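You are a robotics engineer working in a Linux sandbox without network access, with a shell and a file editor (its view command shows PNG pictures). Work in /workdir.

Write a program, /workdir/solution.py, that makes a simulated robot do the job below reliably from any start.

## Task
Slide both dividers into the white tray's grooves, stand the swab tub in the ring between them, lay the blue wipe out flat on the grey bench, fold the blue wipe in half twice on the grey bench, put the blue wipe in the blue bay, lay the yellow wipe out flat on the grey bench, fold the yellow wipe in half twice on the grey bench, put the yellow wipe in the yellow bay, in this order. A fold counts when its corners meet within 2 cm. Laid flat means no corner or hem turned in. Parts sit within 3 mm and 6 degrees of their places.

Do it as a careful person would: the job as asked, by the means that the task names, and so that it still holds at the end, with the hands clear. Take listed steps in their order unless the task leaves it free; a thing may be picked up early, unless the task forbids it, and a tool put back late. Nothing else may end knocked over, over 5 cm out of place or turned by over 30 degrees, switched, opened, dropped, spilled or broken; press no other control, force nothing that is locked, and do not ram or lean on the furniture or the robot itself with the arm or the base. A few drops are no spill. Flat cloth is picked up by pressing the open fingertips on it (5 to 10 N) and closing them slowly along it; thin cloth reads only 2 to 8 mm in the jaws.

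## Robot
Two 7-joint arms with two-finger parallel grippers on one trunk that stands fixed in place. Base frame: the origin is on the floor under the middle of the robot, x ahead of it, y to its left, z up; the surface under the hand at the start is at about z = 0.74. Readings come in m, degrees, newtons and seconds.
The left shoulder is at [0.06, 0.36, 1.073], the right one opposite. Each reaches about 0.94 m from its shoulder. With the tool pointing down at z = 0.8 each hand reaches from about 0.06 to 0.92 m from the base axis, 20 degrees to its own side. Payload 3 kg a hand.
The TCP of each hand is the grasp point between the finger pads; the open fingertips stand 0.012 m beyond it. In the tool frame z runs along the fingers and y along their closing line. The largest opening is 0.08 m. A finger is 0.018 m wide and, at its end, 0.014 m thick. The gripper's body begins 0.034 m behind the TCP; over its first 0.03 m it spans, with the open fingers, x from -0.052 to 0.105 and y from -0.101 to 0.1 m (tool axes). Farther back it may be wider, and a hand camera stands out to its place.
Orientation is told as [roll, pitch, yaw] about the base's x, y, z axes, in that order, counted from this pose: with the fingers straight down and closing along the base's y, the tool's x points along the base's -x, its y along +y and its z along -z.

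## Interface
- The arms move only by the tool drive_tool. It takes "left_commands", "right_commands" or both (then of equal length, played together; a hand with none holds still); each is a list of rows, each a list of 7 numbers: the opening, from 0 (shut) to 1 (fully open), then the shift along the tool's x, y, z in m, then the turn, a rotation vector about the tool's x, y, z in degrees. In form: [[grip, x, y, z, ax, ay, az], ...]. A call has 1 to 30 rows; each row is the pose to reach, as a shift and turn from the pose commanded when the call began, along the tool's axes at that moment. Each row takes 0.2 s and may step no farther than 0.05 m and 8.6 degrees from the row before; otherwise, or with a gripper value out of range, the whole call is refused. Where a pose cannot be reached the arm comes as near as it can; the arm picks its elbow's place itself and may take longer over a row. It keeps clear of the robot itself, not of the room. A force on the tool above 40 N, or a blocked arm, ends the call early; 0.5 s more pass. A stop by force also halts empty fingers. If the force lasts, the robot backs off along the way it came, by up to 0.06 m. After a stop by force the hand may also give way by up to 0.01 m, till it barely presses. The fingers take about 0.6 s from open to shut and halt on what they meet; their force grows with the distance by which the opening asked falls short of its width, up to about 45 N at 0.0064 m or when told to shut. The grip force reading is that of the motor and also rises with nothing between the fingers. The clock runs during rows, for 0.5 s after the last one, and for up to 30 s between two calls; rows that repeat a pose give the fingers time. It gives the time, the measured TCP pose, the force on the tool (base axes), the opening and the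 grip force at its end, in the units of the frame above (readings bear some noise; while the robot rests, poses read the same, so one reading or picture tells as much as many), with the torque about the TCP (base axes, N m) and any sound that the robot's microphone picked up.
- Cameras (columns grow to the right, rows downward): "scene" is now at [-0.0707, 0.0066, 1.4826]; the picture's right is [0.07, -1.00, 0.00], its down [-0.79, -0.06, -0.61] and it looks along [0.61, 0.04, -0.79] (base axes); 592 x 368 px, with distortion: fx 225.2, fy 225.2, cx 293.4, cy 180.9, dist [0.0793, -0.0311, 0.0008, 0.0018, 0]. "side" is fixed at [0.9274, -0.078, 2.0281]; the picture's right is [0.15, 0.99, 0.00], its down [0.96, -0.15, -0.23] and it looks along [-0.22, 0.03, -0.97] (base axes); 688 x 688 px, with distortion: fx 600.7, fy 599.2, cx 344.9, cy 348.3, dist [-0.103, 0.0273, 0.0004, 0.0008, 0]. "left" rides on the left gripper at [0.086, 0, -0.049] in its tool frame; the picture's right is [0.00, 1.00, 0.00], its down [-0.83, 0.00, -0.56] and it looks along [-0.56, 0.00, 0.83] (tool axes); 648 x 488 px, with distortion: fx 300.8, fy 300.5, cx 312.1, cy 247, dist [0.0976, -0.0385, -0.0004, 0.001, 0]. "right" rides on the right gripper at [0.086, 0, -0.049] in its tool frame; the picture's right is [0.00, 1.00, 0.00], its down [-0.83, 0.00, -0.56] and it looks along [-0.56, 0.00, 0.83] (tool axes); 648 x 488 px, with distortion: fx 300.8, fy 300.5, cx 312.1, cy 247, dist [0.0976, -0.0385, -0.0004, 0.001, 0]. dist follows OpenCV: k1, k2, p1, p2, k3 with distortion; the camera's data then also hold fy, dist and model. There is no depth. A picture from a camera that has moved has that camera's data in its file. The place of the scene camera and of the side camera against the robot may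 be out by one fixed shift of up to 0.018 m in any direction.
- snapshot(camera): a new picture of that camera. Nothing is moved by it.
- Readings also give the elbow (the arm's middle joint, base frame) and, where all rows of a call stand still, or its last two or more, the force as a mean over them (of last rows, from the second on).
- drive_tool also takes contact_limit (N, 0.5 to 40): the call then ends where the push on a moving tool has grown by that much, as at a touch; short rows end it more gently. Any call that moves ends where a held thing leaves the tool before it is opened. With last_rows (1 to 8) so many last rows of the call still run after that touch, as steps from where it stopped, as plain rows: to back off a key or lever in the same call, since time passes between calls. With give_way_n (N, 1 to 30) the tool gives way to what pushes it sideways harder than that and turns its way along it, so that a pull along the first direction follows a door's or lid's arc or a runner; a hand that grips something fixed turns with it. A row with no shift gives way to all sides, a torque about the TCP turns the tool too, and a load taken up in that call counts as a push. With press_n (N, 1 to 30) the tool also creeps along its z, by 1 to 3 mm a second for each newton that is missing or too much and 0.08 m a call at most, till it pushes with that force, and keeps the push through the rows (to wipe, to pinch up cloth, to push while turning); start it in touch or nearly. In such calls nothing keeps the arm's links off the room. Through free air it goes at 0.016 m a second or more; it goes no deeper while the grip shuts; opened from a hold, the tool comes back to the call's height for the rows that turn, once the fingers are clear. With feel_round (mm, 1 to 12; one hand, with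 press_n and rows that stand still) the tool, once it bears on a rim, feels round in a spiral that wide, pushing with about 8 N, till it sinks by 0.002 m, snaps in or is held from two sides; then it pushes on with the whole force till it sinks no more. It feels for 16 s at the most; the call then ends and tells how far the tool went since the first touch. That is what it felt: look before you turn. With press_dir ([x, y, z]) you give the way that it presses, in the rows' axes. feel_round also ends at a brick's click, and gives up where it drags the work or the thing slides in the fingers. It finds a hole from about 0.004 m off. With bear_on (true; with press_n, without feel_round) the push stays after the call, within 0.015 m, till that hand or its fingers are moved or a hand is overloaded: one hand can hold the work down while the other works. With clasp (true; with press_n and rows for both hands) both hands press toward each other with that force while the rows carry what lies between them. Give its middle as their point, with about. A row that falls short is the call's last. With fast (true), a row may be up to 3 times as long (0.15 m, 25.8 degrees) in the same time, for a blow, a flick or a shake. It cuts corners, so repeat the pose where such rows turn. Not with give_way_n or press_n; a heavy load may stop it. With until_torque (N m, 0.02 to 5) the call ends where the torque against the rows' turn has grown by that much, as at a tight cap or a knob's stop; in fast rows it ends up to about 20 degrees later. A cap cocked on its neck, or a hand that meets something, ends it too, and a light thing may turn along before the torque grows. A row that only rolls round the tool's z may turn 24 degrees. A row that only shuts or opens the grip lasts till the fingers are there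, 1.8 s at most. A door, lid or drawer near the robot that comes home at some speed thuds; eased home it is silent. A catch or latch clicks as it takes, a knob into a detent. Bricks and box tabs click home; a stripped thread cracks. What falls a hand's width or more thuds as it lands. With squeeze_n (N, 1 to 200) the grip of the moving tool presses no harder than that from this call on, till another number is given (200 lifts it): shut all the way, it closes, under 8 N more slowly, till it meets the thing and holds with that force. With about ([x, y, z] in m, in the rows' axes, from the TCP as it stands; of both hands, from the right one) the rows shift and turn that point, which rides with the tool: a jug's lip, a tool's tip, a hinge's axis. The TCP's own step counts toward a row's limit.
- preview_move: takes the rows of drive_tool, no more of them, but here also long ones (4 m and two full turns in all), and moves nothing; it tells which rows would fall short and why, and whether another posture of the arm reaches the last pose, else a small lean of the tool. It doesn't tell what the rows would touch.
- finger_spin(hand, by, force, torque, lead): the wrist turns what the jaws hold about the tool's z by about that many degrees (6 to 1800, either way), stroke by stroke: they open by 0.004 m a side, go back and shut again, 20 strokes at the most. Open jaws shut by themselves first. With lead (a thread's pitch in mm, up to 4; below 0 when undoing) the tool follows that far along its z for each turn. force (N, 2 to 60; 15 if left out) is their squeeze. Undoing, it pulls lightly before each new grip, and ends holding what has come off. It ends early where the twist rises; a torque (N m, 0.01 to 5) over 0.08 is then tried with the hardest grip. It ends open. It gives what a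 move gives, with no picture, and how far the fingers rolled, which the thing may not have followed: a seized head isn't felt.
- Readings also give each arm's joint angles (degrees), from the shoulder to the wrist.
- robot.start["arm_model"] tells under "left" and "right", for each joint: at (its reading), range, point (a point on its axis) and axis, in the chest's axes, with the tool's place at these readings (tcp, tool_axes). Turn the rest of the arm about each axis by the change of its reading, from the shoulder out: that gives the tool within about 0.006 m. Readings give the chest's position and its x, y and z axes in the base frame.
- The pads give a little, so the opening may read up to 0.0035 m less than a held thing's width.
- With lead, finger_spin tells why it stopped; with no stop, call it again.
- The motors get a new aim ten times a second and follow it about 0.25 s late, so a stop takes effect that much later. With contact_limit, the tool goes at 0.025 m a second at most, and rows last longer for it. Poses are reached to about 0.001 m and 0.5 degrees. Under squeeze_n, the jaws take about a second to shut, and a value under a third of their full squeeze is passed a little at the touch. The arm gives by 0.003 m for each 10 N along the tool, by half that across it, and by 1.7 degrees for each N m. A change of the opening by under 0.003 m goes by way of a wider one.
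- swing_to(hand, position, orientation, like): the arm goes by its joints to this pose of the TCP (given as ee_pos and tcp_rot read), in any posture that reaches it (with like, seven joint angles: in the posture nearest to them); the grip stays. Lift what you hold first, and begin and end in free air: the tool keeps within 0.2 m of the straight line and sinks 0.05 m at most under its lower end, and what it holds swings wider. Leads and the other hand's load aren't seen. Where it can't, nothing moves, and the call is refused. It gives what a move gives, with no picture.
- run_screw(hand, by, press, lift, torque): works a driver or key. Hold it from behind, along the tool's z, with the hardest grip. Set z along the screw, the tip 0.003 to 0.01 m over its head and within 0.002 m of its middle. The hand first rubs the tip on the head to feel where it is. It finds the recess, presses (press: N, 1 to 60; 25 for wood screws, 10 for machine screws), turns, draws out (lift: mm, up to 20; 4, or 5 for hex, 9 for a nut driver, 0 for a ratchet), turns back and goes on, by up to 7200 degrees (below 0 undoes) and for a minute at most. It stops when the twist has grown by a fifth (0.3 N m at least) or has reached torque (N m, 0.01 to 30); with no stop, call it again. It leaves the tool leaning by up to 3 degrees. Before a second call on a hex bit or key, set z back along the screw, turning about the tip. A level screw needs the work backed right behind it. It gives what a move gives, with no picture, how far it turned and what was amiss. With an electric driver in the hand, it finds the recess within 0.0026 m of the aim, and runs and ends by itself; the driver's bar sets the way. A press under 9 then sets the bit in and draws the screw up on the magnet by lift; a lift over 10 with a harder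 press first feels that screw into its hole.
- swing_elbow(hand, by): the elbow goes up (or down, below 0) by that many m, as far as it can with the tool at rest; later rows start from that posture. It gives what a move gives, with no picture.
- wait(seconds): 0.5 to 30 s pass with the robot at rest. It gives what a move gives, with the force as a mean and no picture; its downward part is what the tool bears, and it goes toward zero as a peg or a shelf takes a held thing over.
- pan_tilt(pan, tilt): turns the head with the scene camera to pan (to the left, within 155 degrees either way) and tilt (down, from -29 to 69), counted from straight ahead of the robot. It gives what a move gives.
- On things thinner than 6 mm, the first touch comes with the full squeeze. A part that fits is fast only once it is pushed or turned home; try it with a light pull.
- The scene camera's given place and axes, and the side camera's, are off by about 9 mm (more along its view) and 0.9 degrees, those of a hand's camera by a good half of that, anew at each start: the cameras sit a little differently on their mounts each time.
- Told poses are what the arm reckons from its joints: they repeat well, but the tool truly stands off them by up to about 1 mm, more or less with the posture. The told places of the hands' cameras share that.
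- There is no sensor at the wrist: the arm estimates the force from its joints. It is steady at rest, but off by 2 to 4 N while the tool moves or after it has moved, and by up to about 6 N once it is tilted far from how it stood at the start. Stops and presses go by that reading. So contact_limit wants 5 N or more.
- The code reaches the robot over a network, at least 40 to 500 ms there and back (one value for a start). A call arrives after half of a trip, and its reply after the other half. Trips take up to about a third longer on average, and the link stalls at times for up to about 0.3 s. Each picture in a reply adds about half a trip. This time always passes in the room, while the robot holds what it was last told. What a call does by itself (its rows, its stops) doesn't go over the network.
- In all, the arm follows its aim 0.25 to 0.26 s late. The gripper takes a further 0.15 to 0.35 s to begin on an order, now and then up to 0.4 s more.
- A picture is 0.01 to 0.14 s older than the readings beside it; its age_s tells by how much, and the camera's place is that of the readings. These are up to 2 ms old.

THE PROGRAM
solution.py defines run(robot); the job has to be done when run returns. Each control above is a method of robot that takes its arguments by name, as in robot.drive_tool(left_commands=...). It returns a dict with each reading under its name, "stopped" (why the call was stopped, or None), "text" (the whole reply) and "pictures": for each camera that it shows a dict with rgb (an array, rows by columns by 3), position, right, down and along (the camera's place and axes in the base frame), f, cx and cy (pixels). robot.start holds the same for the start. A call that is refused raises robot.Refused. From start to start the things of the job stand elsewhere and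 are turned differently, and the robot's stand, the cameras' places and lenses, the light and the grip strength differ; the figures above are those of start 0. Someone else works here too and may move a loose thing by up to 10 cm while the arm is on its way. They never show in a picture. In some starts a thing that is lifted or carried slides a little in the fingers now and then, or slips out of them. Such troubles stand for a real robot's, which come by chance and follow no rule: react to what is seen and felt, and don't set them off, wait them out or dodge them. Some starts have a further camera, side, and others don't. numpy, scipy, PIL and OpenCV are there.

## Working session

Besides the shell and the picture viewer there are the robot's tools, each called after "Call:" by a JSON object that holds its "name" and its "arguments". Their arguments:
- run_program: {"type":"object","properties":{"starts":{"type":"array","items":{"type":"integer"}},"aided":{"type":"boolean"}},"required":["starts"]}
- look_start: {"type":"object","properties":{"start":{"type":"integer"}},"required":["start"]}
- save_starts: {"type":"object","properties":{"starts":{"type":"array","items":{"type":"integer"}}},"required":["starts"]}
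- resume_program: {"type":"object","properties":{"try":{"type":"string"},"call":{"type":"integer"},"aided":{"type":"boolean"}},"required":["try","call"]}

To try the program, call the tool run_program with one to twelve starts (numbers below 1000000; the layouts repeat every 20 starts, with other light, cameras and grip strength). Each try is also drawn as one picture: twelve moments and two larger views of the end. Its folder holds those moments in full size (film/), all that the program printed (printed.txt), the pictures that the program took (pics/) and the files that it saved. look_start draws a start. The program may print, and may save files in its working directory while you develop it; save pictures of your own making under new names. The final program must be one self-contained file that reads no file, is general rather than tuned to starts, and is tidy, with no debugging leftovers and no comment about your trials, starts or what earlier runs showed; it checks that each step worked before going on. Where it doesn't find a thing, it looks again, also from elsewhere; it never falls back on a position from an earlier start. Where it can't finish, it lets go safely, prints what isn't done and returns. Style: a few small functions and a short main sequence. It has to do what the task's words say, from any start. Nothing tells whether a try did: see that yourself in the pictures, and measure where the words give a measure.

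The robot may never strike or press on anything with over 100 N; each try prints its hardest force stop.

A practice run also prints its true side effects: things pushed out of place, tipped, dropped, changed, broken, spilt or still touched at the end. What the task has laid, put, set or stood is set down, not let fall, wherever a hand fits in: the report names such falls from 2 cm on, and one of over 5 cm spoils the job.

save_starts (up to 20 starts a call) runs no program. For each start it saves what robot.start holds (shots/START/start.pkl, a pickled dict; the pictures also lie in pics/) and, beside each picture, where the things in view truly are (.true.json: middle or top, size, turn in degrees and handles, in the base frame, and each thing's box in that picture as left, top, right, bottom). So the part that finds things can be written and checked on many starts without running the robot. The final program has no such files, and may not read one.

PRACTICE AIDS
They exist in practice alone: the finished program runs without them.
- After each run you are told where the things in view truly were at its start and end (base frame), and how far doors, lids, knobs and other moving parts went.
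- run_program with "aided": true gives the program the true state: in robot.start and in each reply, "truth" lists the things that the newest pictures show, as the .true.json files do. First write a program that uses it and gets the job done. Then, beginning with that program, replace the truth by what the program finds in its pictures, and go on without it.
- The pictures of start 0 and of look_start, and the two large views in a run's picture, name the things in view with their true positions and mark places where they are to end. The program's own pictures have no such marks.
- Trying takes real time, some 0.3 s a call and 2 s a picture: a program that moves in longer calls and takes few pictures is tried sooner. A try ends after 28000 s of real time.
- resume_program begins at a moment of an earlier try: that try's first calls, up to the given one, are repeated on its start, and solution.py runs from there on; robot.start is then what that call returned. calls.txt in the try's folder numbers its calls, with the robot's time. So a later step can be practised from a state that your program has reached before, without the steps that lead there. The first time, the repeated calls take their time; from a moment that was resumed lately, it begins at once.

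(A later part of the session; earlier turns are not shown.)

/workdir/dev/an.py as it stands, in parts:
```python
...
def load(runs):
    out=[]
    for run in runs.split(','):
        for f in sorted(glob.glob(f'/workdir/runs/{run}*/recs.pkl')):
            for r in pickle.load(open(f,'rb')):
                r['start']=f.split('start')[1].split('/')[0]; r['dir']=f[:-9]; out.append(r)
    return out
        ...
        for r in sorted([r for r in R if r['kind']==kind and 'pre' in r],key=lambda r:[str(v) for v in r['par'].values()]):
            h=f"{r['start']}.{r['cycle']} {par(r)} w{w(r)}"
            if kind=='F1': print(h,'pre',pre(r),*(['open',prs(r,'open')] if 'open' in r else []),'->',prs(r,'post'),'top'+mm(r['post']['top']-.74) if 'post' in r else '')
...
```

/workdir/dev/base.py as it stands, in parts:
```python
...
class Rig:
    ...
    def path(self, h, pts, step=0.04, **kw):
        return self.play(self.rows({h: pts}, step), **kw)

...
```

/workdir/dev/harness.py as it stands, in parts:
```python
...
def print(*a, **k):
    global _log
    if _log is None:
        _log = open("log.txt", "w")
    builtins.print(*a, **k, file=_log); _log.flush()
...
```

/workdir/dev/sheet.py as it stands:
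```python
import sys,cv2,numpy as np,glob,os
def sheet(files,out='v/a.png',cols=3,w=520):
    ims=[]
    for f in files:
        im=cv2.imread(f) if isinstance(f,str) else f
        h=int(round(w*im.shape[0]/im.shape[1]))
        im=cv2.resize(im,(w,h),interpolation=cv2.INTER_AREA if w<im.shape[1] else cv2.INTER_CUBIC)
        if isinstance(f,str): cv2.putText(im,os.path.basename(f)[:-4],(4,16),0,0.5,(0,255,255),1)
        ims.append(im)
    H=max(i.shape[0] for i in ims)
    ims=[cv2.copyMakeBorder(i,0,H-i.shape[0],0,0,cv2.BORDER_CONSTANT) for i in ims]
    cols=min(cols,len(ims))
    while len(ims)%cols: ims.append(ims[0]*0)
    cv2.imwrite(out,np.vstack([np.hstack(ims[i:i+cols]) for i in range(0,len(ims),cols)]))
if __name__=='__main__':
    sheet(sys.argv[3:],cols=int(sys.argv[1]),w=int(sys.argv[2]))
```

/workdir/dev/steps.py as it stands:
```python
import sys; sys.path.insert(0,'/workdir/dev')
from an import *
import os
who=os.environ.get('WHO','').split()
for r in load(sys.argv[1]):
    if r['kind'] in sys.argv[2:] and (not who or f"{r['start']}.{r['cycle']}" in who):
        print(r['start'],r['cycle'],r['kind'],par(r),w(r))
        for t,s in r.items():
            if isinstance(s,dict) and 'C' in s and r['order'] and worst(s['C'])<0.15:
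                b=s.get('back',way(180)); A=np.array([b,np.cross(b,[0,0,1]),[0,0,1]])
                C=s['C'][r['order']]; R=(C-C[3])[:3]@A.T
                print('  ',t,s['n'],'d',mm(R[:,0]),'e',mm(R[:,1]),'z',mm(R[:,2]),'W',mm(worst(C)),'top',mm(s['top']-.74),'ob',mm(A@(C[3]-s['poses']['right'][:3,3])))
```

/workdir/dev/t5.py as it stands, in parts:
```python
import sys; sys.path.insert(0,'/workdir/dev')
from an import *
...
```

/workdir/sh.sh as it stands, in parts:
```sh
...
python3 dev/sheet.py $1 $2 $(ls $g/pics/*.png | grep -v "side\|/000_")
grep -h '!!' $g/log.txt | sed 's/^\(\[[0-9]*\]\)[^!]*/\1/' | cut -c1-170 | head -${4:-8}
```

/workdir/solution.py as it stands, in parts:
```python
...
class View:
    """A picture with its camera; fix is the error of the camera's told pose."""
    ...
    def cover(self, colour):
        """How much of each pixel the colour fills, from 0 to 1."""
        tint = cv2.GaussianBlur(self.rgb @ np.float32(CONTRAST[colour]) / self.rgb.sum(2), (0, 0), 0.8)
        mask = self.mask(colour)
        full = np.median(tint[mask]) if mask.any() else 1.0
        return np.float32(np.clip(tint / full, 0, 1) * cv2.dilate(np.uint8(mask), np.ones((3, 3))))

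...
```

```bash
cd /workdir; WHO="130.0 130.1 115.0 120.1 112.0 120.0 115.1 118.1 119.1" python3 dev/steps.py 045 bay;  WHO="133.1" python3 dev/steps.py 045 hop; for s in runs/045_*; do echo $s; grep '!!' $s/log.txt | sed 's/ ey[^!]*!!/ !!/' | grep -v "contact_limit" | cut -c1-210; done | grep -v '^$' | head -70
```

```text
112 0 bay depth=28 open=35 5.8/5.8
   pre 186 d [1,2,2] e [-8,-13,-11] z [10,5,4] W 14 top 18 ob [75,-38,-204]
   shut 194 d [10,4,9] e [1,-2,3] z [25,9,12] W 27 top 36 ob [11,0,-6]
   held 196 d [9,4,9] e [0,-3,3] z [26,9,12] W 28 top 197 ob [11,0,-6]
   down 200 d [9,6,10] e [1,-3,1] z [27,10,11] W 29 top 44 ob [10,1,-7]
   open 203 d [8,6,9] e [1,-3,-5] z [26,16,13] W 27 top 39 ob [15,2,-15]
   off 206 d [10,6,9] e [0,-4,-9] z [28,16,12] W 30 top 37 ob [74,2,-89]
   post 211 d [8,4,3] e [6,1,0] z [15,2,1] W 18 top 29 ob [107,-1,-248]
115 0 bay depth=22 open=50 4.6/4.6
   pre 168 d [-10,-10,6] e [-6,-8,-11] z [11,8,3] W 18 top 14 ob [77,-44,-203]
   shut 176 d [-6,-7,3] e [2,0,-3] z [23,12,-4] W 29 top 30 ob [15,2,-7]
   held 178 d [-9,-8,4] e [1,0,-2] z [25,12,-4] W 32 top 191 ob [15,1,-8]
   down 182 d [-8,-7,5] e [1,0,-2] z [23,12,-4] W 30 top 39 ob [14,1,-8]
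   open 185 d [-6,-4,10] e [0,-1,-10] z [25,19,5] W 27 top 30 ob [18,-3,-17]
   off 188 d [-6,-4,10] e [0,-1,-10] z [25,19,5] W 27 top 30 ob [77,-2,-89]
   post 192 d [1,2,17] e [9,8,-6] z [13,9,0] W 26 top 20 ob [83,-8,-248]
115 1 bay depth=28 open=50 4.9/4.9
   pre 292 d [4,2,5] e [2,1,-9] z [7,3,7] W 13 top 16 ob [68,-40,-204]
   shut 301 d [9,6,11] e [4,0,-2] z [19,15,9] W 21 top 38 ob [5,1,-8]
   held 303 d [9,6,12] e [4,0,-3] z [19,15,9] W 21 top 196 ob [5,2,-8]
   down 308 d [9,6,12] e [4,-1,-2] z [19,16,10] W 21 top 44 ob [2,1,-8]
   open 311 d [16,10,14] e [8,3,-10] z [11,8,12] W 21 top 34 ob [3,-3,-16]
   off 314 d [16,10,14] e [8,3,-10] z [11,8,12] W 21 top 34 ob [64,-2,-90]
   post 318 d [35,33,32] e [20,20,1] z [0,0,1] W 40 top 21 ob [58,-5,-248]
118 1 bay depth=28 open=50 6.0/6.0
   pre 294 d [5,4,5] e [-10,-10,-6] z [6,3,2] W 12 top 23 ob [76,-41,-203]
   shut 302 d [8,7,8] e [-9,-3,-3] z [16,13,7] W 20 top 39 ob [15,2,-10]
   held 304 d [9,7,9] e [-6,-2,-2] z [15,12,6] W 19 top 197 ob [14,2,-10]
   down 309 d [16,12,13] e [-1,2,3] z [21,19,13] W 27 top 46 ob [9,2,-15]
   open 312 d [16,13,13] e [-8,-6,-6] z [14,10,8] W 23 top 38 ob [12,6,-15]
   off 315 d [16,13,13] e [-8,-6,-6] z [14,10,8] W 23 top 38 ob [71,5,-89]
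   post 319 d [19,18,21] e [-15,-16,-12] z [21,17,2] W 32 top 28 ob [87,4,-247]
119 1 bay depth=28 open=50 6.1/6.1
   pre 363 d [1,0,2] e [6,2,-8] z [8,5,1] W 16 top 15 ob [79,-52,-204]
   shut 371 d [8,5,4] e [-6,-2,0] z [24,11,3] W 26 top 33 ob [8,-1,-11]
   held 373 d [7,5,4] e [-7,-2,-1] z [24,11,2] W 26 top 192 ob [8,-1,-11]
   down 378 d [7,5,7] e [0,-2,-1] z [30,12,4] W 31 top 41 ob [7,0,-11]
   open 381 d [9,6,6] e [-4,-2,-6] z [20,11,1] W 22 top 33 ob [11,-2,-15]
   off 384 d [8,6,5] e [-3,-2,-6] z [20,10,1] W 22 top 32 ob [71,-2,-89]
   post 388 d [21,19,18] e [2,4,1] z [5,1,0] W 21 top 23 ob [67,-12,-248]
120 0 bay depth=28 open=35 5.4/5.4
   pre 280 d [2,4,5] e [2,-3,-10] z [11,5,2] W 15 top 18 ob [67,-51,-205]
   shut 288 d [18,14,15] e [6,-2,0] z [28,12,4] W 34 top 35 ob [1,0,-11]
   held 290 d [17,15,15] e [8,-2,0] z [27,12,4] W 33 top 193 ob [1,-1,-11]
   down 294 d [20,17,15] e [7,-1,-1] z [26,12,4] W 33 top 46 ob [-2,-1,-12]
   open 297 d [20,17,15] e [4,3,-1] z [24,11,1] W 32 top 39 ob [3,-7,-16]
   off 300 d [20,18,17] e [5,4,-3] z [21,8,1] W 30 top 36 ob [64,-8,-89]
   post 304 d [18,18,17] e [8,5,-3] z [6,0,0] W 20 top 23 ob [70,-12,-249]
120 1 bay depth=22 open=50 6.5/6.5
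   pre 413 d [3,3,-2] e [0,-2,-8] z [5,3,0] W 11 top 25 ob [72,-57,-202]
   shut 421 d [2,3,-6] e [-2,-2,-2] z [19,17,2] W 19 top 34 ob [18,1,-12]
   held 423 d [5,6,-3] e [-3,-3,-3] z [24,22,7] W 25 top 190 ob [15,2,-16]
   down 428 d [3,8,-3] e [-1,1,-3] z [26,18,6] W 26 top 42 ob [13,1,-17]
   open 431 d [5,6,-5] e [-5,-6,-12] z [14,8,0] W 19 top 34 ob [18,3,-17]
   off 434 d [5,6,-5] e [-5,-6,-12] z [14,8,0] W 19 top 34 ob [77,4,-89]
   post 438 d [13,13,-12] e [-12,-11,-32] z [3,1,0] W 34 top 32 ob [96,18,-250]
130 0 bay depth=22 open=35 6.2/6.2
   pre 185 d [5,5,4] e [-6,-9,-7] z [11,3,1] W 14 top 15 ob [72,-47,-204]
   shut 193 d [15,11,11] e [1,1,5] z [22,11,7] W 27 top 35 ob [2,-2,-12]
   held 195 d [16,11,11] e [0,-1,4] z [22,12,7] W 27 top 192 ob [1,-2,-13]
   down 199 d [18,14,12] e [0,1,4] z [25,13,8] W 31 top 40 ob [-1,-2,-14]
   open 202 d [11,8,6] e [-1,-1,1] z [20,11,5] W 23 top 32 ob [9,-3,-16]
   off 205 d [9,8,6] e [-5,-2,-1] z [19,8,1] W 22 top 28 ob [72,-4,-89]
   post 209 d [13,13,12] e [-1,-1,-1] z [9,2,0] W 16 top 18 ob [73,-3,-249]
130 1 bay depth=22 open=35 4.8/4.8
   pre 308 d [2,1,2] e [-2,-2,-13] z [8,2,9] W 16 top 16 ob [74,-44,-204]
   shut 316 d [8,4,-1] e [0,-1,-2] z [16,8,16] W 18 top 32 ob [4,1,-11]
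   held 318 d [8,4,-2] e [-1,-1,-2] z [16,8,16] W 18 top 188 ob [4,1,-11]
   down 323 d [7,5,4] e [0,-1,-2] z [15,9,16] W 17 top 37 ob [1,1,-11]
   open 326 d [8,6,5] e [3,-1,-5] z [10,8,13] W 15 top 34 ob [3,0,-15]
   off 329 d [11,10,5] e [3,0,-4] z [15,12,14] W 19 top 32 ob [66,3,-89]
   post 333 d [21,20,15] e [17,15,8] z [7,0,10] W 28 top 24 ob [75,-10,-248]
133 1 hop depth=28 open=35 5.8/5.8
   pre 280 d [3,2,5] e [-6,-10,-3] z [3,3,2] W 10 top 27 ob [84,-51,-204]
   shut 289 d [5,-1,3] e [-5,-7,-1] z [19,9,6] W 20 top 37 ob [14,2,0]
   held 291 d [3,-1,4] e [-6,-6,-1] z [25,9,6] W 26 top 199 ob [14,1,0]
   down 293 d [6,0,4] e [-5,-6,-1] z [18,8,5] W 20 top 43 ob [13,2,1]
   open 296 d [6,2,6] e [6,4,-1] z [25,18,8] W 27 top 41 ob [15,-1,-8]
   off 299 d [8,4,7] e [4,4,3] z [24,17,7] W 25 top 37 ob [76,-2,-87]
   post 304 d [16,12,14] e [14,13,14] z [9,3,0] W 23 top 22 ob [79,-57,-203]
runs/045_start112
[167] t354.3  r:[0.3389,0.0552,0.752][0.1,0.0,137.4] F[-0.7,-0.3,1.2] w0.0191 !! stopped in row 15 (right hand): the force on the tool passed its limit at 40 N (the readings are from after the stop); the comman
[189] t402.1  r:[0.4213,0.0253,0.752][0.0,-0.2,139.5] F[-2.3,1.0,1.3] w0.0799 !! stopped in row 5 (right hand): the force on the tool passed its limit at 40 N (the readings are from after the stop); the command
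[314] t689.2 swing_elbow{'hand': 'right', 'by': 0.1} r:[0.6395,-0.1493,1.0032][0.2,0.1,0.0] F[0.9,-1.6,1.2] w0.0067 !! right hand out of reach, approached as far as the arm can: row 1
runs/045_start114
[120] t212.4  l:[0.3841,-0.0078,0.7958][-0.2,-1.0,-92.4] F[-1.8,19.0,-1.0] w0.0298 !! left hand out of reach, approached as far as the arm can: row 1 (row 1: the arm would meet the other arm; short by 0.025 m a
[121] t213.3  l:[0.3837,-0.0084,0.7952][-0.1,-1.3,-92.5] F[0.2,-0.8,-1.7] w0.0298 !! stopped in row 2 (left hand): the arm was blocked (hand on the other arm); the commanded pose is now the measured one
[129] t223.1  l:[0.3844,-0.0068,0.7971][0.0,-0.8,-92.3] F[0.8,15.7,0.4] w0.04 !! left hand out of reach, approached as far as the arm can: row 1 (row 1: the arm would meet the other arm; short by 0.026 m and 0.
[130] t223.9  l:[0.3841,-0.007,0.797][-0.1,-1.1,-92.3] F[0.3,-1.3,-0.3] w0.04 !! stopped in row 1 (left hand): the arm was blocked (hand on the other arm); the commanded pose is now the measured one
[138] t234.6  l:[0.385,-0.0063,0.8079][-0.1,-1.0,-92.4] F[1.1,-1.3,-0.9] w0.0501 !! left hand out of reach, approached as far as the arm can: row 1 (row 1: the arm would meet the other arm; short by 0.026 m and
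[141] t243.0  l:[0.384,-0.0076,0.7542][0.0,-1.6,-92.4] F[1.7,0.7,-0.2] w0.0036 !! stopped in row 14 (left hand): the held thing left the tool; the commanded pose is now the measured one
[147] t248.9  l:[0.3866,0.0023,0.8021][0.3,0.3,-92.0] F[1.6,4.5,-3.7] w0.0023 !! right hand out of reach, approached as far as the arm can: row 1 (row 1: the arm would meet the other arm; short by 0.014 m and 0
[148] t251.8  l:[0.4855,0.0401,0.853][0.2,-0.5,-91.2] F[-5.0,7.7,-0.9] w0.0023 !! right hand out of reach, approached as far as the arm can: row 7 (row 7: the arm would meet the other arm; short by 0.013 m and 
[150] t257.8  l:[0.4866,0.0451,0.8532][0.2,-1.0,-91.1] F[-2.5,8.4,3.5] w0.0354 !! the right forearm leant on something, up to 74 N  !! stopped in row 1 (right hand): the arm was blocked (hand on the other arm);
[151] t261.4  l:[0.4777,0.0481,0.8473][0.4,-1.8,-91.0] F[-0.5,8.7,2.8] w0.0354 !! the right forearm leant on something, up to 67 N  !! stopped in row 4 (right hand): the arm was blocked (hand on the other arm);
[152] t263.3  l:[0.4665,0.0478,0.8398][0.5,-2.0,-90.9] F[-1.6,1.3,-1.3] w0.0354 !! the right forearm leant on something, up to 60 N  !! stopped in row 3 (right hand): the arm was blocked (hand on the other arm)
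[153] t269.7  l:[0.3435,0.0603,0.814][-0.5,-1.5,-89.3] F[7.7,13.5,5.6] w0.0354 !! the right forearm leant on something, up to 51 N
[154] t271.7  r:[0.3509,-0.0744,0.8172][-0.1,-0.7,79.7] F[-2.3,1.3,-0.3] w0.0797 !! the right forearm leant on something, up to 121 N  !! stopped in row 3 (right hand): the arm was blocked; the commanded pose i
[155] t273.0  l:[0.3711,0.0296,0.8569][-0.1,6.7,-75.2] F[0.1,5.2,-2.5] w0.08 !! left hand out of reach, approached as far as the arm can: row 3 (row 3: the arm would meet the other arm; short by 0.007 m and 2.0
[157] t274.4  l:[0.4006,0.0303,0.8789][-0.3,9.2,-67.3] F[1.0,-1.4,1.1] w0.08 !! left hand out of reach, approached as far as the arm can: row 2 (row 2: the arm would meet the other arm; short by 0.01 m and 2.0 
[159] t275.6  l:[0.4003,0.0303,0.8786][-0.3,9.2,-67.4] F[1.0,-1.3,1.1] w0.08 !! left hand out of reach, approached as far as the arm can: row 1 (row 1: the arm would meet the other arm; short by 0.015 m and 6.0
[160] t276.5  l:[0.4003,0.0303,0.8786][-0.3,9.2,-67.4] F[1.1,-1.5,1.2] w0.08 !! left hand out of reach, approached as far as the arm can: row 1 (row 1: the arm would meet the other arm; short by 0.02 m and 7.0 
[161] t277.4  l:[0.4003,0.0303,0.8786][-0.3,9.2,-67.4] F[1.2,-1.5,1.1] w0.08 !! left hand out of reach, approached as far as the arm can: row 1 (row 1: the arm would meet the other arm; short by 0.004 m and 1.0
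[162] t278.3  l:[0.4003,0.0303,0.8786][-0.3,9.2,-67.4] F[1.3,-1.3,1.3] w0.08 !! left hand out of reach, approached as far as the arm can: row 1 (row 1: the arm would meet the other arm; short by 0.005 m and 2.0
[164] t280.8  l:[0.3998,0.0224,1.0031][-0.1,5.3,-65.1] F[0.4,-1.0,-0.4] w0.08 !! left hand out of reach, approached as far as the arm can: row 2 (row 2: the arm would meet the other arm; short by 0.013 m and 6.
[165] t281.7  l:[0.3999,0.0226,1.0015][-0.1,5.3,-65.1] F[0.4,-1.1,0.2] w0.08 !! left hand out of reach, approached as far as the arm can: row 1 (row 1: the arm would meet the other arm; short by 0.021 m and 0.0
[166] t282.7  r:[0.3564,-0.0906,0.8174][-0.3,-0.6,75.9] F[-2.2,0.8,-1.1] w0.0797 !! the right forearm leant on something, up to 77 N  !! stopped in row 2 (right hand): the arm was blocked (forearm on something 
[167] t283.8  l:[0.4055,0.0149,1.0075][-0.1,7.7,-62.0] F[1.8,-1.4,1.3] w0.08 !! left hand out of reach, approached as far as the arm can: row 2 (row 2: the arm would meet the other arm; short by 0.012 m and 4.0
[169] t285.0  l:[0.4066,0.0151,1.0046][-0.1,7.6,-61.5] F[0.5,-0.3,0.1] w0.08 !! left hand out of reach, approached as far as the arm can: row 1 (row 1: the arm would meet the other arm; short by 0.033 m and 4.0
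[170] t285.8  l:[0.4065,0.0151,1.0047][-0.1,7.6,-61.5] F[0.5,-0.5,-0.1] w0.08 !! left hand out of reach, approached as far as the arm can: row 1 (row 1: the arm would meet the other arm; short by 0.036 m and 5.
[171] t286.7  l:[0.4065,0.0151,1.0047][-0.1,7.6,-61.5] F[0.6,-0.4,-0.1] w0.08 !! left hand out of reach, approached as far as the arm can: row 1 (row 1: the arm would meet the other arm; short by 0.005 m and 1.
[172] t287.6  l:[0.4065,0.0151,1.0047][-0.1,7.6,-61.5] F[0.5,-0.6,-0.1] w0.08 !! left hand out of reach, approached as far as the arm can: row 1 (row 1: the arm would meet the other arm; short by 0.005 m and 1.
[173] t289.8  l:[0.4059,0.0151,1.2553][-0.1,7.6,-61.6] F[1.1,-0.7,0.4] w0.08 !! the right forearm leant on something, up to 11 N
[174] t291.1  l:[0.4012,0.0101,1.2555][0.1,0.2,-52.1] F[1.5,-0.7,0.3] w0.08 !! the right forearm leant on something, up to 12 N
[175] t293.6  l:[0.4006,0.0095,1.0544][0.1,0.2,-52.1] F[1.1,-2.1,0.4] w0.08 !! left hand out of reach, approached as far as the arm can: row 9 (row 9: the arm would meet the other arm; short by 0.015 m and 0.0 
[176] t294.4  r:[0.3553,-0.0906,0.8181][-0.3,-0.6,75.6] F[-1.5,0.4,-0.9] w0.0797 !! the right forearm leant on something, up to 34 N  !! stopped in row 2 (right hand): the arm was blocked; the commanded pose is
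[177] t295.3  l:[0.4007,0.0093,1.0546][0.1,0.2,-52.2] F[1.1,-2.1,0.5] w0.08 !! left hand out of reach, approached as far as the arm can: row 1 (row 1: the arm would meet the other arm; short by 0.012 m and 5.0 
[179] t296.5  l:[0.4007,0.0094,1.0546][0.1,0.2,-52.2] F[1.0,-2.1,0.2] w0.08 !! left hand out of reach, approached as far as the arm can: row 1 (row 1: the arm would meet the other arm; short by 0.036 m and 2.0 
[180] t297.3  l:[0.4007,0.0093,1.0546][0.1,0.2,-52.2] F[1.1,-2.1,0.3] w0.08 !! left hand out of reach, approached as far as the arm can: row 1 (row 1: the arm would meet the other arm; short by 0.037 m and 3.0 
[181] t298.2  l:[0.4006,0.0093,1.0546][0.1,0.2,-52.2] F[1.1,-2.2,0.1] w0.08 !! left hand out of reach, approached as far as the arm can: row 1 (row 1: the arm would meet the other arm; short by 0.005 m and 0.0 
[182] t299.1  l:[0.4006,0.0093,1.0546][0.1,0.2,-52.2] F[1.2,-2.1,0.3] w0.08 !! left hand out of reach, approached as far as the arm can: row 1 (row 1: the arm would meet the other arm; short by 0.005 m and 0.0 
[183] t299.9  l:[0.4007,0.0093,1.0546][0.1,0.2,-52.2] F[1.1,-2.1,0.3] w0.08 !! left hand out of reach, approached as far as the arm can: row 1 (row 1: the arm would meet the other arm; short by 0.005 m and 0.0 
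[184] t302.3  l:[0.3999,0.0092,1.3551][0.2,0.1,-52.2] F[0.6,-1.7,0.1] w0.08 !! the right forearm leant on something, up to 10 N
[186] t306.5  l:[0.4002,0.009,1.0537][0.1,0.3,-52.2] F[0.8,-0.3,0.8] w0.08 !! left hand out of reach, approached as far as the arm can: row 13 (row 13: the arm would meet the other arm; short by 0.012 m and 0.0
[187] t308.3  r:[0.3549,-0.0921,0.8176][-0.2,-0.9,74.7] F[-1.6,0.1,0.7] w0.0797 !! the right forearm leant on something, up to 47 N  !! stopped in row 2 (right hand): the arm was blocked; the commanded pose is 
[188] t309.1  l:[0.4004,0.0076,1.0539][0.1,0.2,-52.2] F[1.1,-1.6,-0.5] w0.08 !! left hand out of reach, approached as far as the arm can: row 1 (row 1: the arm would meet the other arm; short by 0.012 m and 5.0
[197] t325.9  l:[0.4595,0.1092,0.7565][0.3,-9.1,-62.5] F[1.7,-1.2,2.3] w0.0066 !! stopped in row 18 (left hand): the held thing left the tool; the commanded pose is now the measured one
[203] t334.9  l:[0.4068,0.0707,0.8632][0.3,-9.1,-86.6] F[-0.2,-0.9,0.0] w0.0042 !! the right forearm leant on something, up to 24 N  !! stopped in row 9 (right hand): the arm was blocked; the commanded pose is 
[204] t335.9  l:[0.4061,0.0704,0.864][0.2,-9.1,-86.7] F[-0.1,-1.8,-1.1] w0.0042 !! the right forearm leant on something, up to 15 N  !! stopped in row 2 (right hand): the arm was blocked; the commanded pose is 
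[205] t336.9  l:[0.4049,0.0693,0.8651][0.3,-9.1,-87.4] F[1.0,-1.3,-0.9] w0.0042 !! the right forearm leant on something, up to 13 N  !! stopped in row 2 (right hand): the arm was blocked; the commanded pose is 
[206] t337.8  l:[0.4044,0.0686,0.8662][0.2,-9.2,-87.6] F[-0.7,-2.0,0.2] w0.0042 !! the right forearm leant on something, up to 22 N  !! stopped in row 1 (right hand): the arm was blocked (forearm on something o
runs/045_start115
[149] t248.9  r:[0.3554,0.0615,0.7522][0.0,0.0,130.0] F[-1.0,0.9,-1.1] w0.0423 !! stopped in row 9 (right hand): the force on the tool passed its limit at 40 N (the readings are from after the stop); the comman
[171] t291.5  r:[0.413,0.027,0.7523][-0.1,0.1,138.2] F[-0.1,0.7,1.0] w0.08 !! stopped in row 5 (right hand): the force on the tool passed its limit at 40 N (the readings are from after the stop); the commanded 
[273] t472.9  r:[0.346,0.057,0.752][0.0,0.1,135.2] F[-3.2,0.0,1.4] w0.0545 !! stopped in row 6 (right hand): the force on the tool passed its limit at 40 N (the readings are from after the stop); the commanded 
[297] t521.9  r:[0.4292,0.0329,0.7521][0.0,-0.1,133.0] F[-1.7,0.6,0.6] w0.0719 !! stopped in row 2 (right hand): the force on the tool passed its limit at 40 N (the readings are from after the stop); the comman
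[305] t540.8 swing_elbow{'hand': 'right', 'by': 0.1} r:[0.6398,-0.1475,1.0042][0.0,-0.1,-0.3] F[-2.7,2.1,0.8] w0.0046 !! right hand out of reach, approached as far as the arm can: row 1
runs/045_start116
[167] t278.5  r:[0.3486,0.0618,0.7524][0.0,0.0,131.9] F[-1.4,-0.8,1.0] w0.0559 !! stopped in row 6 (right hand): the force on the tool passed its limit at 40 N (the readings are from after the stop); the comman
[323] t559.7 swing_elbow{'hand': 'right', 'by': 0.1} r:[0.6399,-0.148,1.004][0.3,-0.4,-0.1] F[-0.7,0.4,-0.7] w0.0049 !! right hand out of reach, approached as far as the arm can: row 1
runs/045_start117
[324] t579.3  r:[0.4122,0.0353,0.7537][0.1,-0.1,132.0] F[0.0,-1.5,-0.7] w0.0722 !! stopped in row 3 (right hand): the force on the tool passed its limit at 40 N (the readings are from after the stop); the comma
[332] t599.2 swing_elbow{'hand': 'right', 'by': 0.1} r:[0.6401,-0.1496,1.0042][0.1,0.1,-0.1] F[0.5,-1.4,-0.8] w0.0057 !! right hand out of reach, approached as far as the arm can: row 1
runs/045_start118
[133] t248.0  l:[0.3973,0.0566,0.7563][0.4,-9.1,-86.7] F[1.0,-1.6,1.3] w0.007 !! stopped in row 18 (left hand): the held thing left the tool; the commanded pose is now the measured one
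[306] t586.8 swing_elbow{'hand': 'right', 'by': 0.1} r:[0.6381,-0.149,1.0047][-0.1,-0.2,0.2] F[-0.9,-0.5,0.5] w0.006 !! right hand out of reach, approached as far as the arm can: row 1
runs/045_start119
[200] t378.3  l:[0.3974,0.0568,0.7566][0.2,-9.3,-87.1] F[0.3,-0.5,2.3] w0.0067 !! stopped in row 18 (left hand): the held thing left the tool; the commanded pose is now the measured one
[241] t457.2  r:[0.4149,0.0245,0.7523][0.0,0.1,130.7] F[-1.5,-0.8,-0.9] w0.0799 !! stopped in row 5 (right hand): the force on the tool passed its limit at 40 N (the readings are from after the stop); the comma
[375] t718.5 swing_elbow{'hand': 'right', 'by': 0.1} r:[0.6397,-0.1495,1.0036][0.4,0.1,0.0] F[-1.4,-0.4,-0.3] w0.0058 !! right hand out of reach, approached as far as the arm can: row 1
```

```bash
cd /workdir; TOP=150 python3 dev/pics.py 045 bay pre:right,shut:right,open:right,post:right 8 240 112.0 115.1 118.1 119.1 120.0 120.1 130.1 116.0; cp v/a.png v/b.png; python3 dev/pics.py 045 F1 far:left,post:left 6 300 114.0 117.0 122.0; grep -n -B1 -A14 "snap right" runs/045_start114/log.txt | sed -n '/^1[0-9][0-9].\[9[0-9]\]/,$p' | sed 's/ ey[^ ]* j[^ ]*//g' | cut -c1-260 | head -24
```

```text
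(no output)
```

View /workdir/v/b.png

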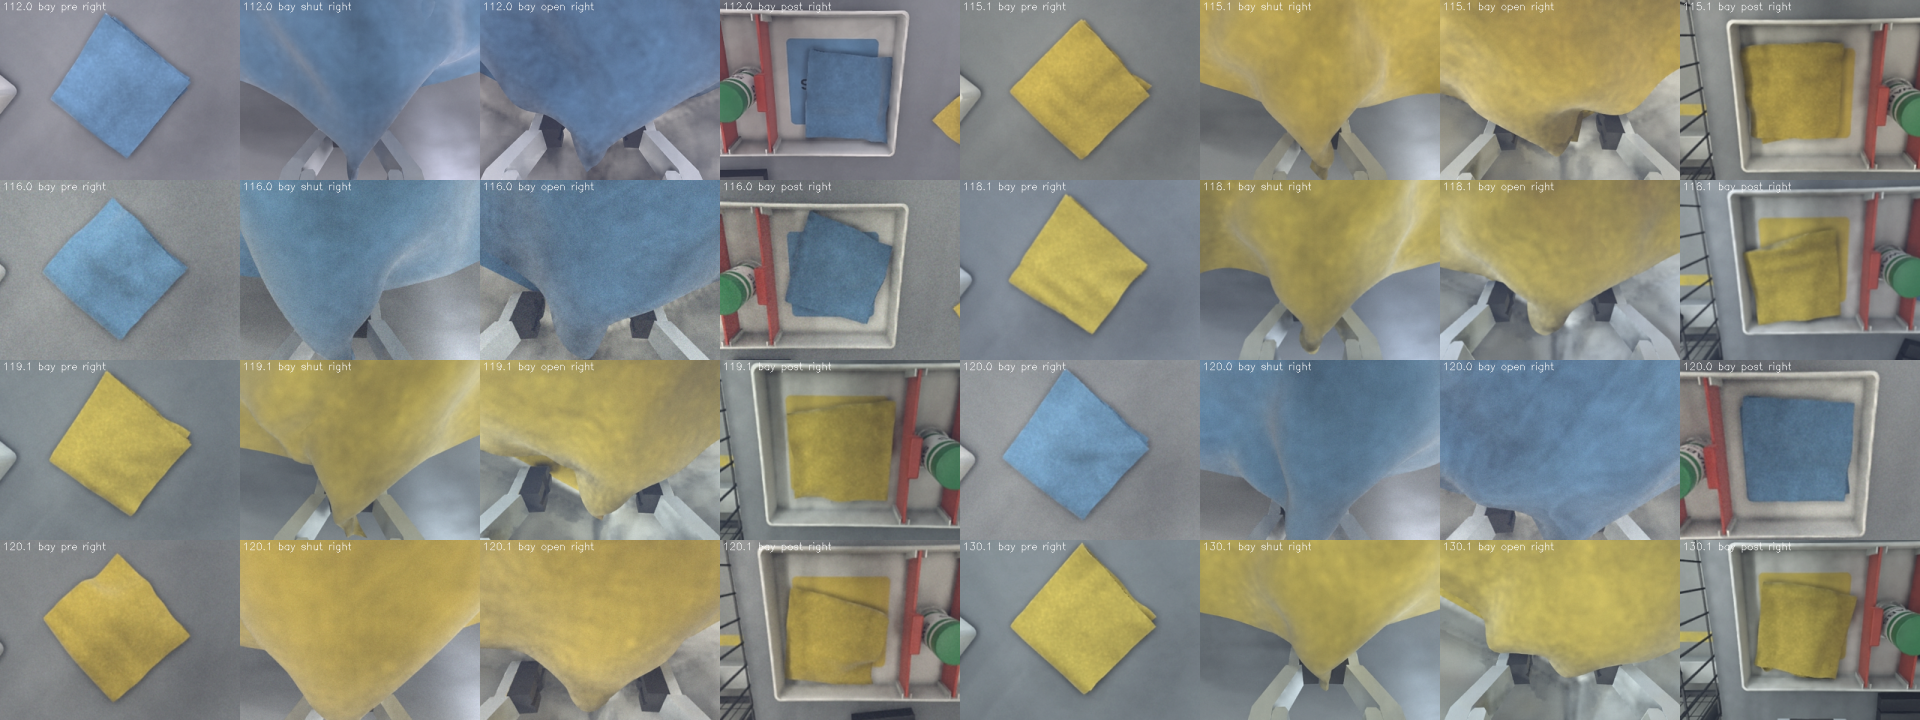

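View /workdir/v/a.png

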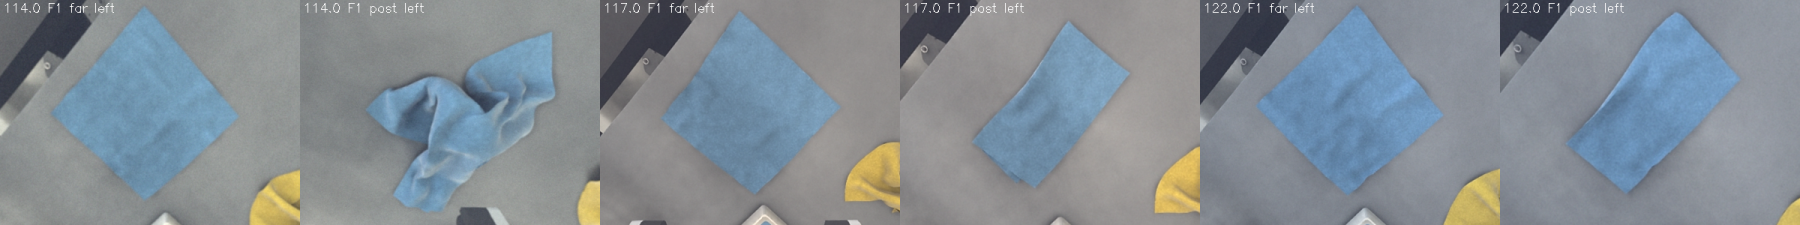

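```bash
cd /workdir; cat > dev/lg.py <<'EOF'
import sys,re; sys.path.insert(0,'/workdir/dev')
from an import *
run,who,kind,a,b=sys.argv[1:6]
for r in load(run):
    if f"{r['start']}.{r['cycle']}"==who and r['kind']==kind:
        n0,n1=r[a]['n'],r[b]['n'] if b in r else 1e9
        for l in open(r['dir']+'/log.txt'):
            m=re.match(r'\[(\d+)\]',l)
            if m and n0<int(m[1])<=n1 and 'snap' not in l: print(re.sub(r' ey\S+ j\S+','',l.rstrip())[:330])
        break
EOF
python3 dev/lg.py 045 114.0 F1 pre post; python3 dev/lg.py 045 122.0 F1 pre post; for s in runs/045_*; do echo $s $(grep -v "see#\|flat?" $s/events.txt | cut -d' ' -f1 | cut -c1-2 | tr -d '\n'); done
```

```text
[119] t211.5  l:[0.384,-0.0072,0.8072][-0.2,-0.5,-92.3] F[-1.2,16.3,0.4] w0.0298 r:[0.3799,-0.1093,0.8077][0.6,-1.1,87.7] F[-0.6,-17.9,-1.0] w0.0302
[120] t212.4  l:[0.3841,-0.0078,0.7958][-0.2,-1.0,-92.4] F[-1.8,19.0,-1.0] w0.0298 r:[0.3803,-0.1094,0.797][0.2,-1.1,87.5] F[1.6,-21.4,-0.4] w0.0302  !! left hand out of reach, approached as far as the arm can: row 1 (row 1: the arm would meet the other arm; short by 0.025 m and 0.0 degrees)  !! right hand out of reach, approach
[121] t213.3  l:[0.3837,-0.0084,0.7952][-0.1,-1.3,-92.5] F[0.2,-0.8,-1.7] w0.0298 r:[0.38,-0.1096,0.7967][0.2,-1.4,87.4] F[-0.8,-1.7,-1.2] w0.0302  !! stopped in row 2 (left hand): the arm was blocked (hand on the other arm); the commanded pose is now the measured one
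[122] t214.2  l:[0.3838,-0.008,0.793][-0.1,-1.1,-92.4] F[0.6,-1.5,-1.1] w0.0298 r:[0.3799,-0.1097,0.794][0.2,-1.1,87.5] F[-1.7,-1.2,-1.0] w0.0302
[123] t217.4  l:[0.3837,-0.008,0.7932][-0.1,-1.1,-92.4] F[0.4,-1.8,-0.8] w0.0 r:[0.38,-0.1097,0.7942][0.2,-1.1,87.5] F[-1.8,-0.8,-1.8] w0.0
[124] t218.3  l:[0.3837,-0.008,0.7932][-0.1,-1.1,-92.4] F[0.4,-1.8,-0.8] w0.0 r:[0.38,-0.1097,0.7942][0.2,-1.1,87.5] F[-1.6,-0.7,-1.8] w0.0
[126] t220.2  l:[0.3837,-0.008,0.7932][-0.1,-1.1,-92.4] F[0.4,-2.0,-0.8] w0.03 r:[0.38,-0.1097,0.7942][0.2,-1.1,87.5] F[-1.5,-0.6,-1.7] w0.03
[127] t221.1  l:[0.384,-0.0079,0.8034][-0.1,-1.2,-92.4] F[0.1,-2.2,-0.3] w0.03 r:[0.3803,-0.1096,0.8038][0.2,-1.2,87.5] F[-1.4,1.2,-2.4] w0.03
[128] t222.2  l:[0.3844,-0.0066,0.8078][0.0,-0.6,-92.5] F[1.0,13.0,-0.2] w0.04 r:[0.3801,-0.1089,0.8078][0.3,-0.9,87.4] F[-1.4,-15.1,-1.5] w0.04
[129] t223.1  l:[0.3844,-0.0068,0.7971][0.0,-0.8,-92.3] F[0.8,15.7,0.4] w0.04 r:[0.3806,-0.109,0.7974][0.3,-0.5,87.6] F[-1.4,-17.2,-1.8] w0.04  !! left hand out of reach, approached as far as the arm can: row 1 (row 1: the arm would meet the other arm; short by 0.026 m and 0.0 degrees)  !! right hand out of reach, approached as 
[130] t223.9  l:[0.3841,-0.007,0.797][-0.1,-1.1,-92.3] F[0.3,-1.3,-0.3] w0.04 r:[0.3804,-0.109,0.7976][0.3,-0.8,87.6] F[-1.1,-0.5,0.4] w0.04  !! stopped in row 1 (left hand): the arm was blocked (hand on the other arm); the commanded pose is now the measured one
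[131] t224.8  l:[0.3843,-0.0067,0.7946][0.0,-0.9,-92.4] F[0.3,-1.2,-0.3] w0.04 r:[0.3804,-0.1093,0.7951][0.3,-0.6,87.6] F[-1.9,-0.5,1.5] w0.04
[132] t228.6  l:[0.3843,-0.0068,0.7947][0.0,-0.9,-92.4] F[0.2,-1.8,-0.4] w0.0 r:[0.3804,-0.1093,0.7952][0.3,-0.6,87.6] F[-1.8,-0.2,1.2] w0.0
[133] t229.5  l:[0.3843,-0.0068,0.7947][0.0,-0.9,-92.4] F[0.2,-1.8,-0.2] w0.0 r:[0.3804,-0.1093,0.7952][0.3,-0.6,87.6] F[-1.8,-0.3,1.2] w0.0
[135] t231.2  l:[0.3843,-0.0068,0.7947][0.0,-0.9,-92.4] F[0.0,-1.7,-0.4] w0.04 r:[0.3804,-0.1093,0.7952][0.3,-0.6,87.6] F[-1.8,-0.2,1.2] w0.04
[136] t232.1  l:[0.3842,-0.0068,0.8035][0.0,-0.9,-92.4] F[0.1,-2.2,-0.4] w0.04 r:[0.3803,-0.1093,0.8037][0.3,-0.7,87.6] F[-1.4,-0.1,-0.7] w0.04
[137] t233.6  l:[0.3842,-0.0066,0.8084][-0.1,-0.8,-92.5] F[-0.3,13.2,0.4] w0.0501 r:[0.3805,-0.1089,0.8083][0.1,-0.8,87.3] F[-0.7,-16.4,-2.0] w0.0501
[138] t234.6  l:[0.385,-0.0063,0.8079][-0.1,-1.0,-92.4] F[1.1,-1.3,-0.9] w0.0501 r:[0.3811,-0.1091,0.8084][0.1,-1.0,87.3] F[-3.0,0.1,-1.0] w0.0501  !! left hand out of reach, approached as far as the arm can: row 1 (row 1: the arm would meet the other arm; short by 0.026 m and 1.0 degrees)  !! right hand out of reach, approached
[139] t238.1  l:[0.3841,-0.0075,0.7539][0.1,-1.3,-92.5] F[1.7,16.0,4.8] w0.0501 r:[0.38,-0.1094,0.7536][0.1,-0.6,87.6] F[-0.1,-16.3,5.2] w0.0501
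[140] t239.0  l:[0.3842,-0.0075,0.7538][0.1,-1.3,-92.5] F[1.3,16.4,6.7] w0.0501 r:[0.3801,-0.1094,0.7534][0.1,-0.7,87.5] F[-1.8,-17.9,12.2] w0.0499
[141] t243.0  l:[0.384,-0.0076,0.7542][0.0,-1.6,-92.4] F[1.7,0.7,-0.2] w0.0036 r:[0.3804,-0.1089,0.7539][-0.1,-1.2,87.6] F[-0.7,0.3,1.6] w0.0039  !! stopped in row 14 (left hand): the held thing left the tool; the commanded pose is now the measured one
[142] t244.4  l:[0.3844,-0.0075,0.7538][0.1,-1.5,-92.4] F[0.8,0.2,3.2] w0.0023 r:[0.3807,-0.1089,0.7534][-0.2,-1.0,87.7] F[-1.5,1.3,6.1] w0.0023
[143] t245.4  l:[0.3844,-0.0075,0.7538][0.1,-1.5,-92.5] F[0.8,0.4,3.7] w0.0023 r:[0.3807,-0.1089,0.7534][-0.2,-1.0,87.7] F[-2.0,1.1,7.2] w0.0023
[144] t246.3  l:[0.3844,-0.0075,0.7538][0.1,-1.5,-92.5] F[0.9,0.3,3.5] w0.0023 r:[0.3807,-0.1089,0.7534][-0.2,-1.0,87.7] F[-1.7,1.1,7.2] w0.0023
[146] t248.0  l:[0.3837,-0.0079,0.7905][-0.2,-0.7,-92.6] F[1.2,14.0,0.4] w0.0023 r:[0.3795,-0.1098,0.7896][0.1,-1.0,87.4] F[0.3,-14.3,-2.6] w0.0023
[147] t248.9  l:[0.3866,0.0023,0.8021][0.3,0.3,-92.0] F[1.6,4.5,-3.7] w0.0023 r:[0.3818,-0.1007,0.796][0.3,-0.6,87.9] F[-0.8,-4.6,4.8] w0.0023  !! right hand out of reach, approached as far as the arm can: row 1 (row 1: the arm would meet the other arm; short by 0.014 m and 0.0 degrees)
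[148] t251.8  l:[0.4855,0.0401,0.853][0.2,-0.5,-91.2] F[-5.0,7.7,-0.9] w0.0023 r:[0.4771,-0.0621,0.8445][0.3,-0.5,88.2] F[6.0,-9.3,-0.3] w0.0023  !! right hand out of reach, approached as far as the arm can: row 7 (row 7: the arm would meet the other arm; short by 0.013 m and 0.0 degrees)
[149] t253.0  l:[0.487,0.0406,0.8532][0.0,-0.3,-90.9] F[-3.2,7.0,-0.3] w0.0354 r:[0.4763,-0.0616,0.8441][0.3,-0.4,88.4] F[3.6,-9.5,-1.2] w0.0354
[150] t257.8  l:[0.4866,0.0451,0.8532][0.2,-1.0,-91.1] F[-2.5,8.4,3.5] w0.0354 r:[0.4717,-0.0542,0.8433][0.9,-2.3,89.1] F[4.4,-11.6,-4.7] w0.0354  !! the right forearm leant on something, up to 74 N  !! stopped in row 1 (right hand): the arm was blocked (hand on the other arm); the commanded pose is now the measured one
[151] t261.4  l:[0.4777,0.0481,0.8473][0.4,-1.8,-91.0] F[-0.5,8.7,2.8] w0.0354 r:[0.46,-0.0494,0.8372][0.7,-3.7,89.3] F[1.2,-9.0,-4.9] w0.0354  !! the right forearm leant on something, up to 67 N  !! stopped in row 4 (right hand): the arm was blocked (hand on the other arm); the commanded pose is now the measured one
[152] t263.3  l:[0.4665,0.0478,0.8398][0.5,-2.0,-90.9] F[-1.6,1.3,-1.3] w0.0354 r:[0.4489,-0.0495,0.8291][0.5,-3.7,89.4] F[-2.4,0.4,1.7] w0.0354  !! the right forearm leant on something, up to 60 N  !! stopped in row 3 (right hand): the arm was blocked (hand on the other arm); the commanded pose is now the measured one
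[153] t269.7  l:[0.3435,0.0603,0.814][-0.5,-1.5,-89.3] F[7.7,13.5,5.6] w0.0354 r:[0.3366,-0.0411,0.8109][-0.2,-0.9,90.6] F[-10.1,-15.9,-5.9] w0.0354  !! the right forearm leant on something, up to 51 N
[154] t271.7  r:[0.3509,-0.0744,0.8172][-0.1,-0.7,79.7] F[-2.3,1.3,-0.3] w0.0797  !! the right forearm leant on something, up to 121 N  !! stopped in row 3 (right hand): the arm was blocked; the commanded pose is now the measured one
[155] t273.0  l:[0.3711,0.0296,0.8569][-0.1,6.7,-75.2] F[0.1,5.2,-2.5] w0.08  !! left hand out of reach, approached as far as the arm can: row 3 (row 3: the arm would meet the other arm; short by 0.007 m and 2.0 degrees)
[157] t274.4  l:[0.4006,0.0303,0.8789][-0.3,9.2,-67.3] F[1.0,-1.4,1.1] w0.08  !! left hand out of reach, approached as far as the arm can: row 2 (row 2: the arm would meet the other arm; short by 0.01 m and 2.0 degrees)
[118] t199.6  l:[0.4014,0.1113,0.8086][-0.3,-0.2,-94.2] F[2.3,-1.1,-1.1] w0.0295 r:[0.3881,-0.0881,0.8091][-0.2,0.1,85.7] F[-0.2,0.2,-1.0] w0.0295
[119] t200.6  l:[0.4031,0.1115,0.7722][0.2,-0.1,-94.2] F[1.5,-0.8,0.2] w0.0295 r:[0.3878,-0.0879,0.7725][0.3,0.1,85.7] F[-0.4,0.7,-1.3] w0.0295
[120] t202.2  l:[0.4018,0.1118,0.7541][0.2,0.4,-94.1] F[0.5,-2.1,2.3] w0.0295 r:[0.3876,-0.0873,0.7539][-0.2,0.0,85.7] F[-1.5,0.2,2.7] w0.0295
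[121] t203.0  l:[0.4021,0.1118,0.7539][0.2,0.4,-94.1] F[-0.5,-0.5,7.0] w0.0295 r:[0.3876,-0.087,0.7538][-0.2,0.0,85.7] F[-1.2,-1.7,7.6] w0.0295
[122] t207.3  l:[0.4021,0.1114,0.7539][0.2,0.2,-94.3] F[-0.8,-3.6,5.9] w0.0016 r:[0.3877,-0.0872,0.7539][-0.4,-0.1,86.1] F[-1.3,0.3,7.8] w0.0022
[123] t208.1  l:[0.4022,0.1114,0.754][0.2,0.2,-94.3] F[-0.6,-1.9,4.9] w0.0016 r:[0.3878,-0.087,0.7537][-0.4,-0.2,86.1] F[-4.0,-4.0,21.6] w0.0022
[125] t209.7  l:[0.4005,0.1125,0.7918][-0.3,0.0,-93.9] F[0.5,-4.1,-2.1] w0.0016 r:[0.3869,-0.0887,0.7915][0.5,-0.1,85.6] F[-1.1,3.0,-0.3] w0.0022
[126] t212.2  l:[0.5312,0.1092,0.9039][0.0,-0.1,-90.2] F[1.8,-2.1,-0.6] w0.0016 r:[0.5297,-0.0899,0.9041][-0.2,0.1,89.9] F[0.8,1.0,-0.3] w0.0022
[127] t215.8  l:[0.3597,0.11,0.7601][0.2,-0.1,-90.2] F[0.5,-2.0,0.5] w0.0016 r:[0.3598,-0.0899,0.7614][-0.1,0.1,90.3] F[-0.4,-0.1,0.5] w0.0022
[128] t217.2  l:[0.3595,0.1102,0.7602][0.2,-0.1,-89.7] F[-0.1,-1.1,-1.4] w0.0347 r:[0.3597,-0.09,0.7603][0.0,0.1,90.3] F[-1.0,-0.7,-0.6] w0.0353
[129] t220.4  l:[0.3405,0.1102,0.8137][-0.3,0.3,-90.2] F[0.6,-1.3,-0.7] w0.0347 r:[0.3403,-0.0901,0.8146][-0.1,0.1,89.8] F[0.2,-0.2,-1.5] w0.0353
[130] t223.1  r:[0.4606,-0.3598,0.8185][0.3,0.1,10.0] F[-0.3,1.9,-0.6] w0.0796
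[131] t225.7  l:[0.4339,-0.0254,1.0751][0.1,19.8,-45.7] F[-0.6,-1.3,-1.2] w0.0797
runs/045_start112 CYfescscscslslCYfescsl
runs/045_start114 CYfescscscscmimislslsl
runs/045_start115 CYfescscslCYfescscsl
runs/045_start116 CYfescscslscslCYfescscsl
runs/045_start117 CYfescscslmislCYfescslscsl
runs/045_start118 CYfescscslCYfescscsl
runs/045_start119 CYfescshscscscscslscscslCYfescscsl
runs/045_start120 CYfescscshscscscshscscshscscslCYfescslscsl
runs/045_start121 CYfescscslscslCYfescscsl
runs/045_start122 CYfescscscslslCYfescsl
runs/045_start130 CYfescscscslslCYfescscsl
runs/045_start133 CYfescscslscslCYfescsl
```

```bash
cd /workdir; cat > dev/t6.py <<'EOF'
import sys; sys.path.insert(0,'/workdir/dev'); sys.path.insert(0,'/workdir')
from an import load
import solution as S, pickle, glob, os, cv2, numpy as np
from sheet import sheet
def views(r):
    V=pickle.load(open(r['dir']+'/views.pkl','rb'))
    for cam in ('left','right','scene'):
        fs=sorted(glob.glob(r['dir']+f'/pics/*_{cam}.png'),key=lambda f:int(os.path.basename(f).split('_')[0]))
        vs=[v for v in V if v['cam']==cam]
        for v,f in zip(vs,fs[-len(vs):]): v['file']=f
    return V
def view(r,tag,cam,back=0):
    v=[v for v in views(r) if v['cam']==cam and v['n']<=r[tag]['n']][-1-back]
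    return S.View(dict(v['pic'],rgb=cv2.imread(v['file'])[...,::-1]),v['fix'])
def bgr(v): return np.uint8(np.clip(v.rgb[...,::-1]-8,0,255))
if __name__=='__main__':
    r=[r for r in load(sys.argv[1]) if f"{r['start']}.{r['cycle']}"==sys.argv[2] and r['kind']==sys.argv[3]][0]
    ims=[]
    for cam in ('left','right'):
        v=view(r,'pre',cam); ims+=[bgr(v),cv2.cvtColor(np.uint8(v.cover(r['colour'])*255),cv2.COLOR_GRAY2BGR)]
    sheet(ims,cols=4,w=400)
EOF
python3 dev/t6.py 045 114.0 F1
```

```text
(no output)
```

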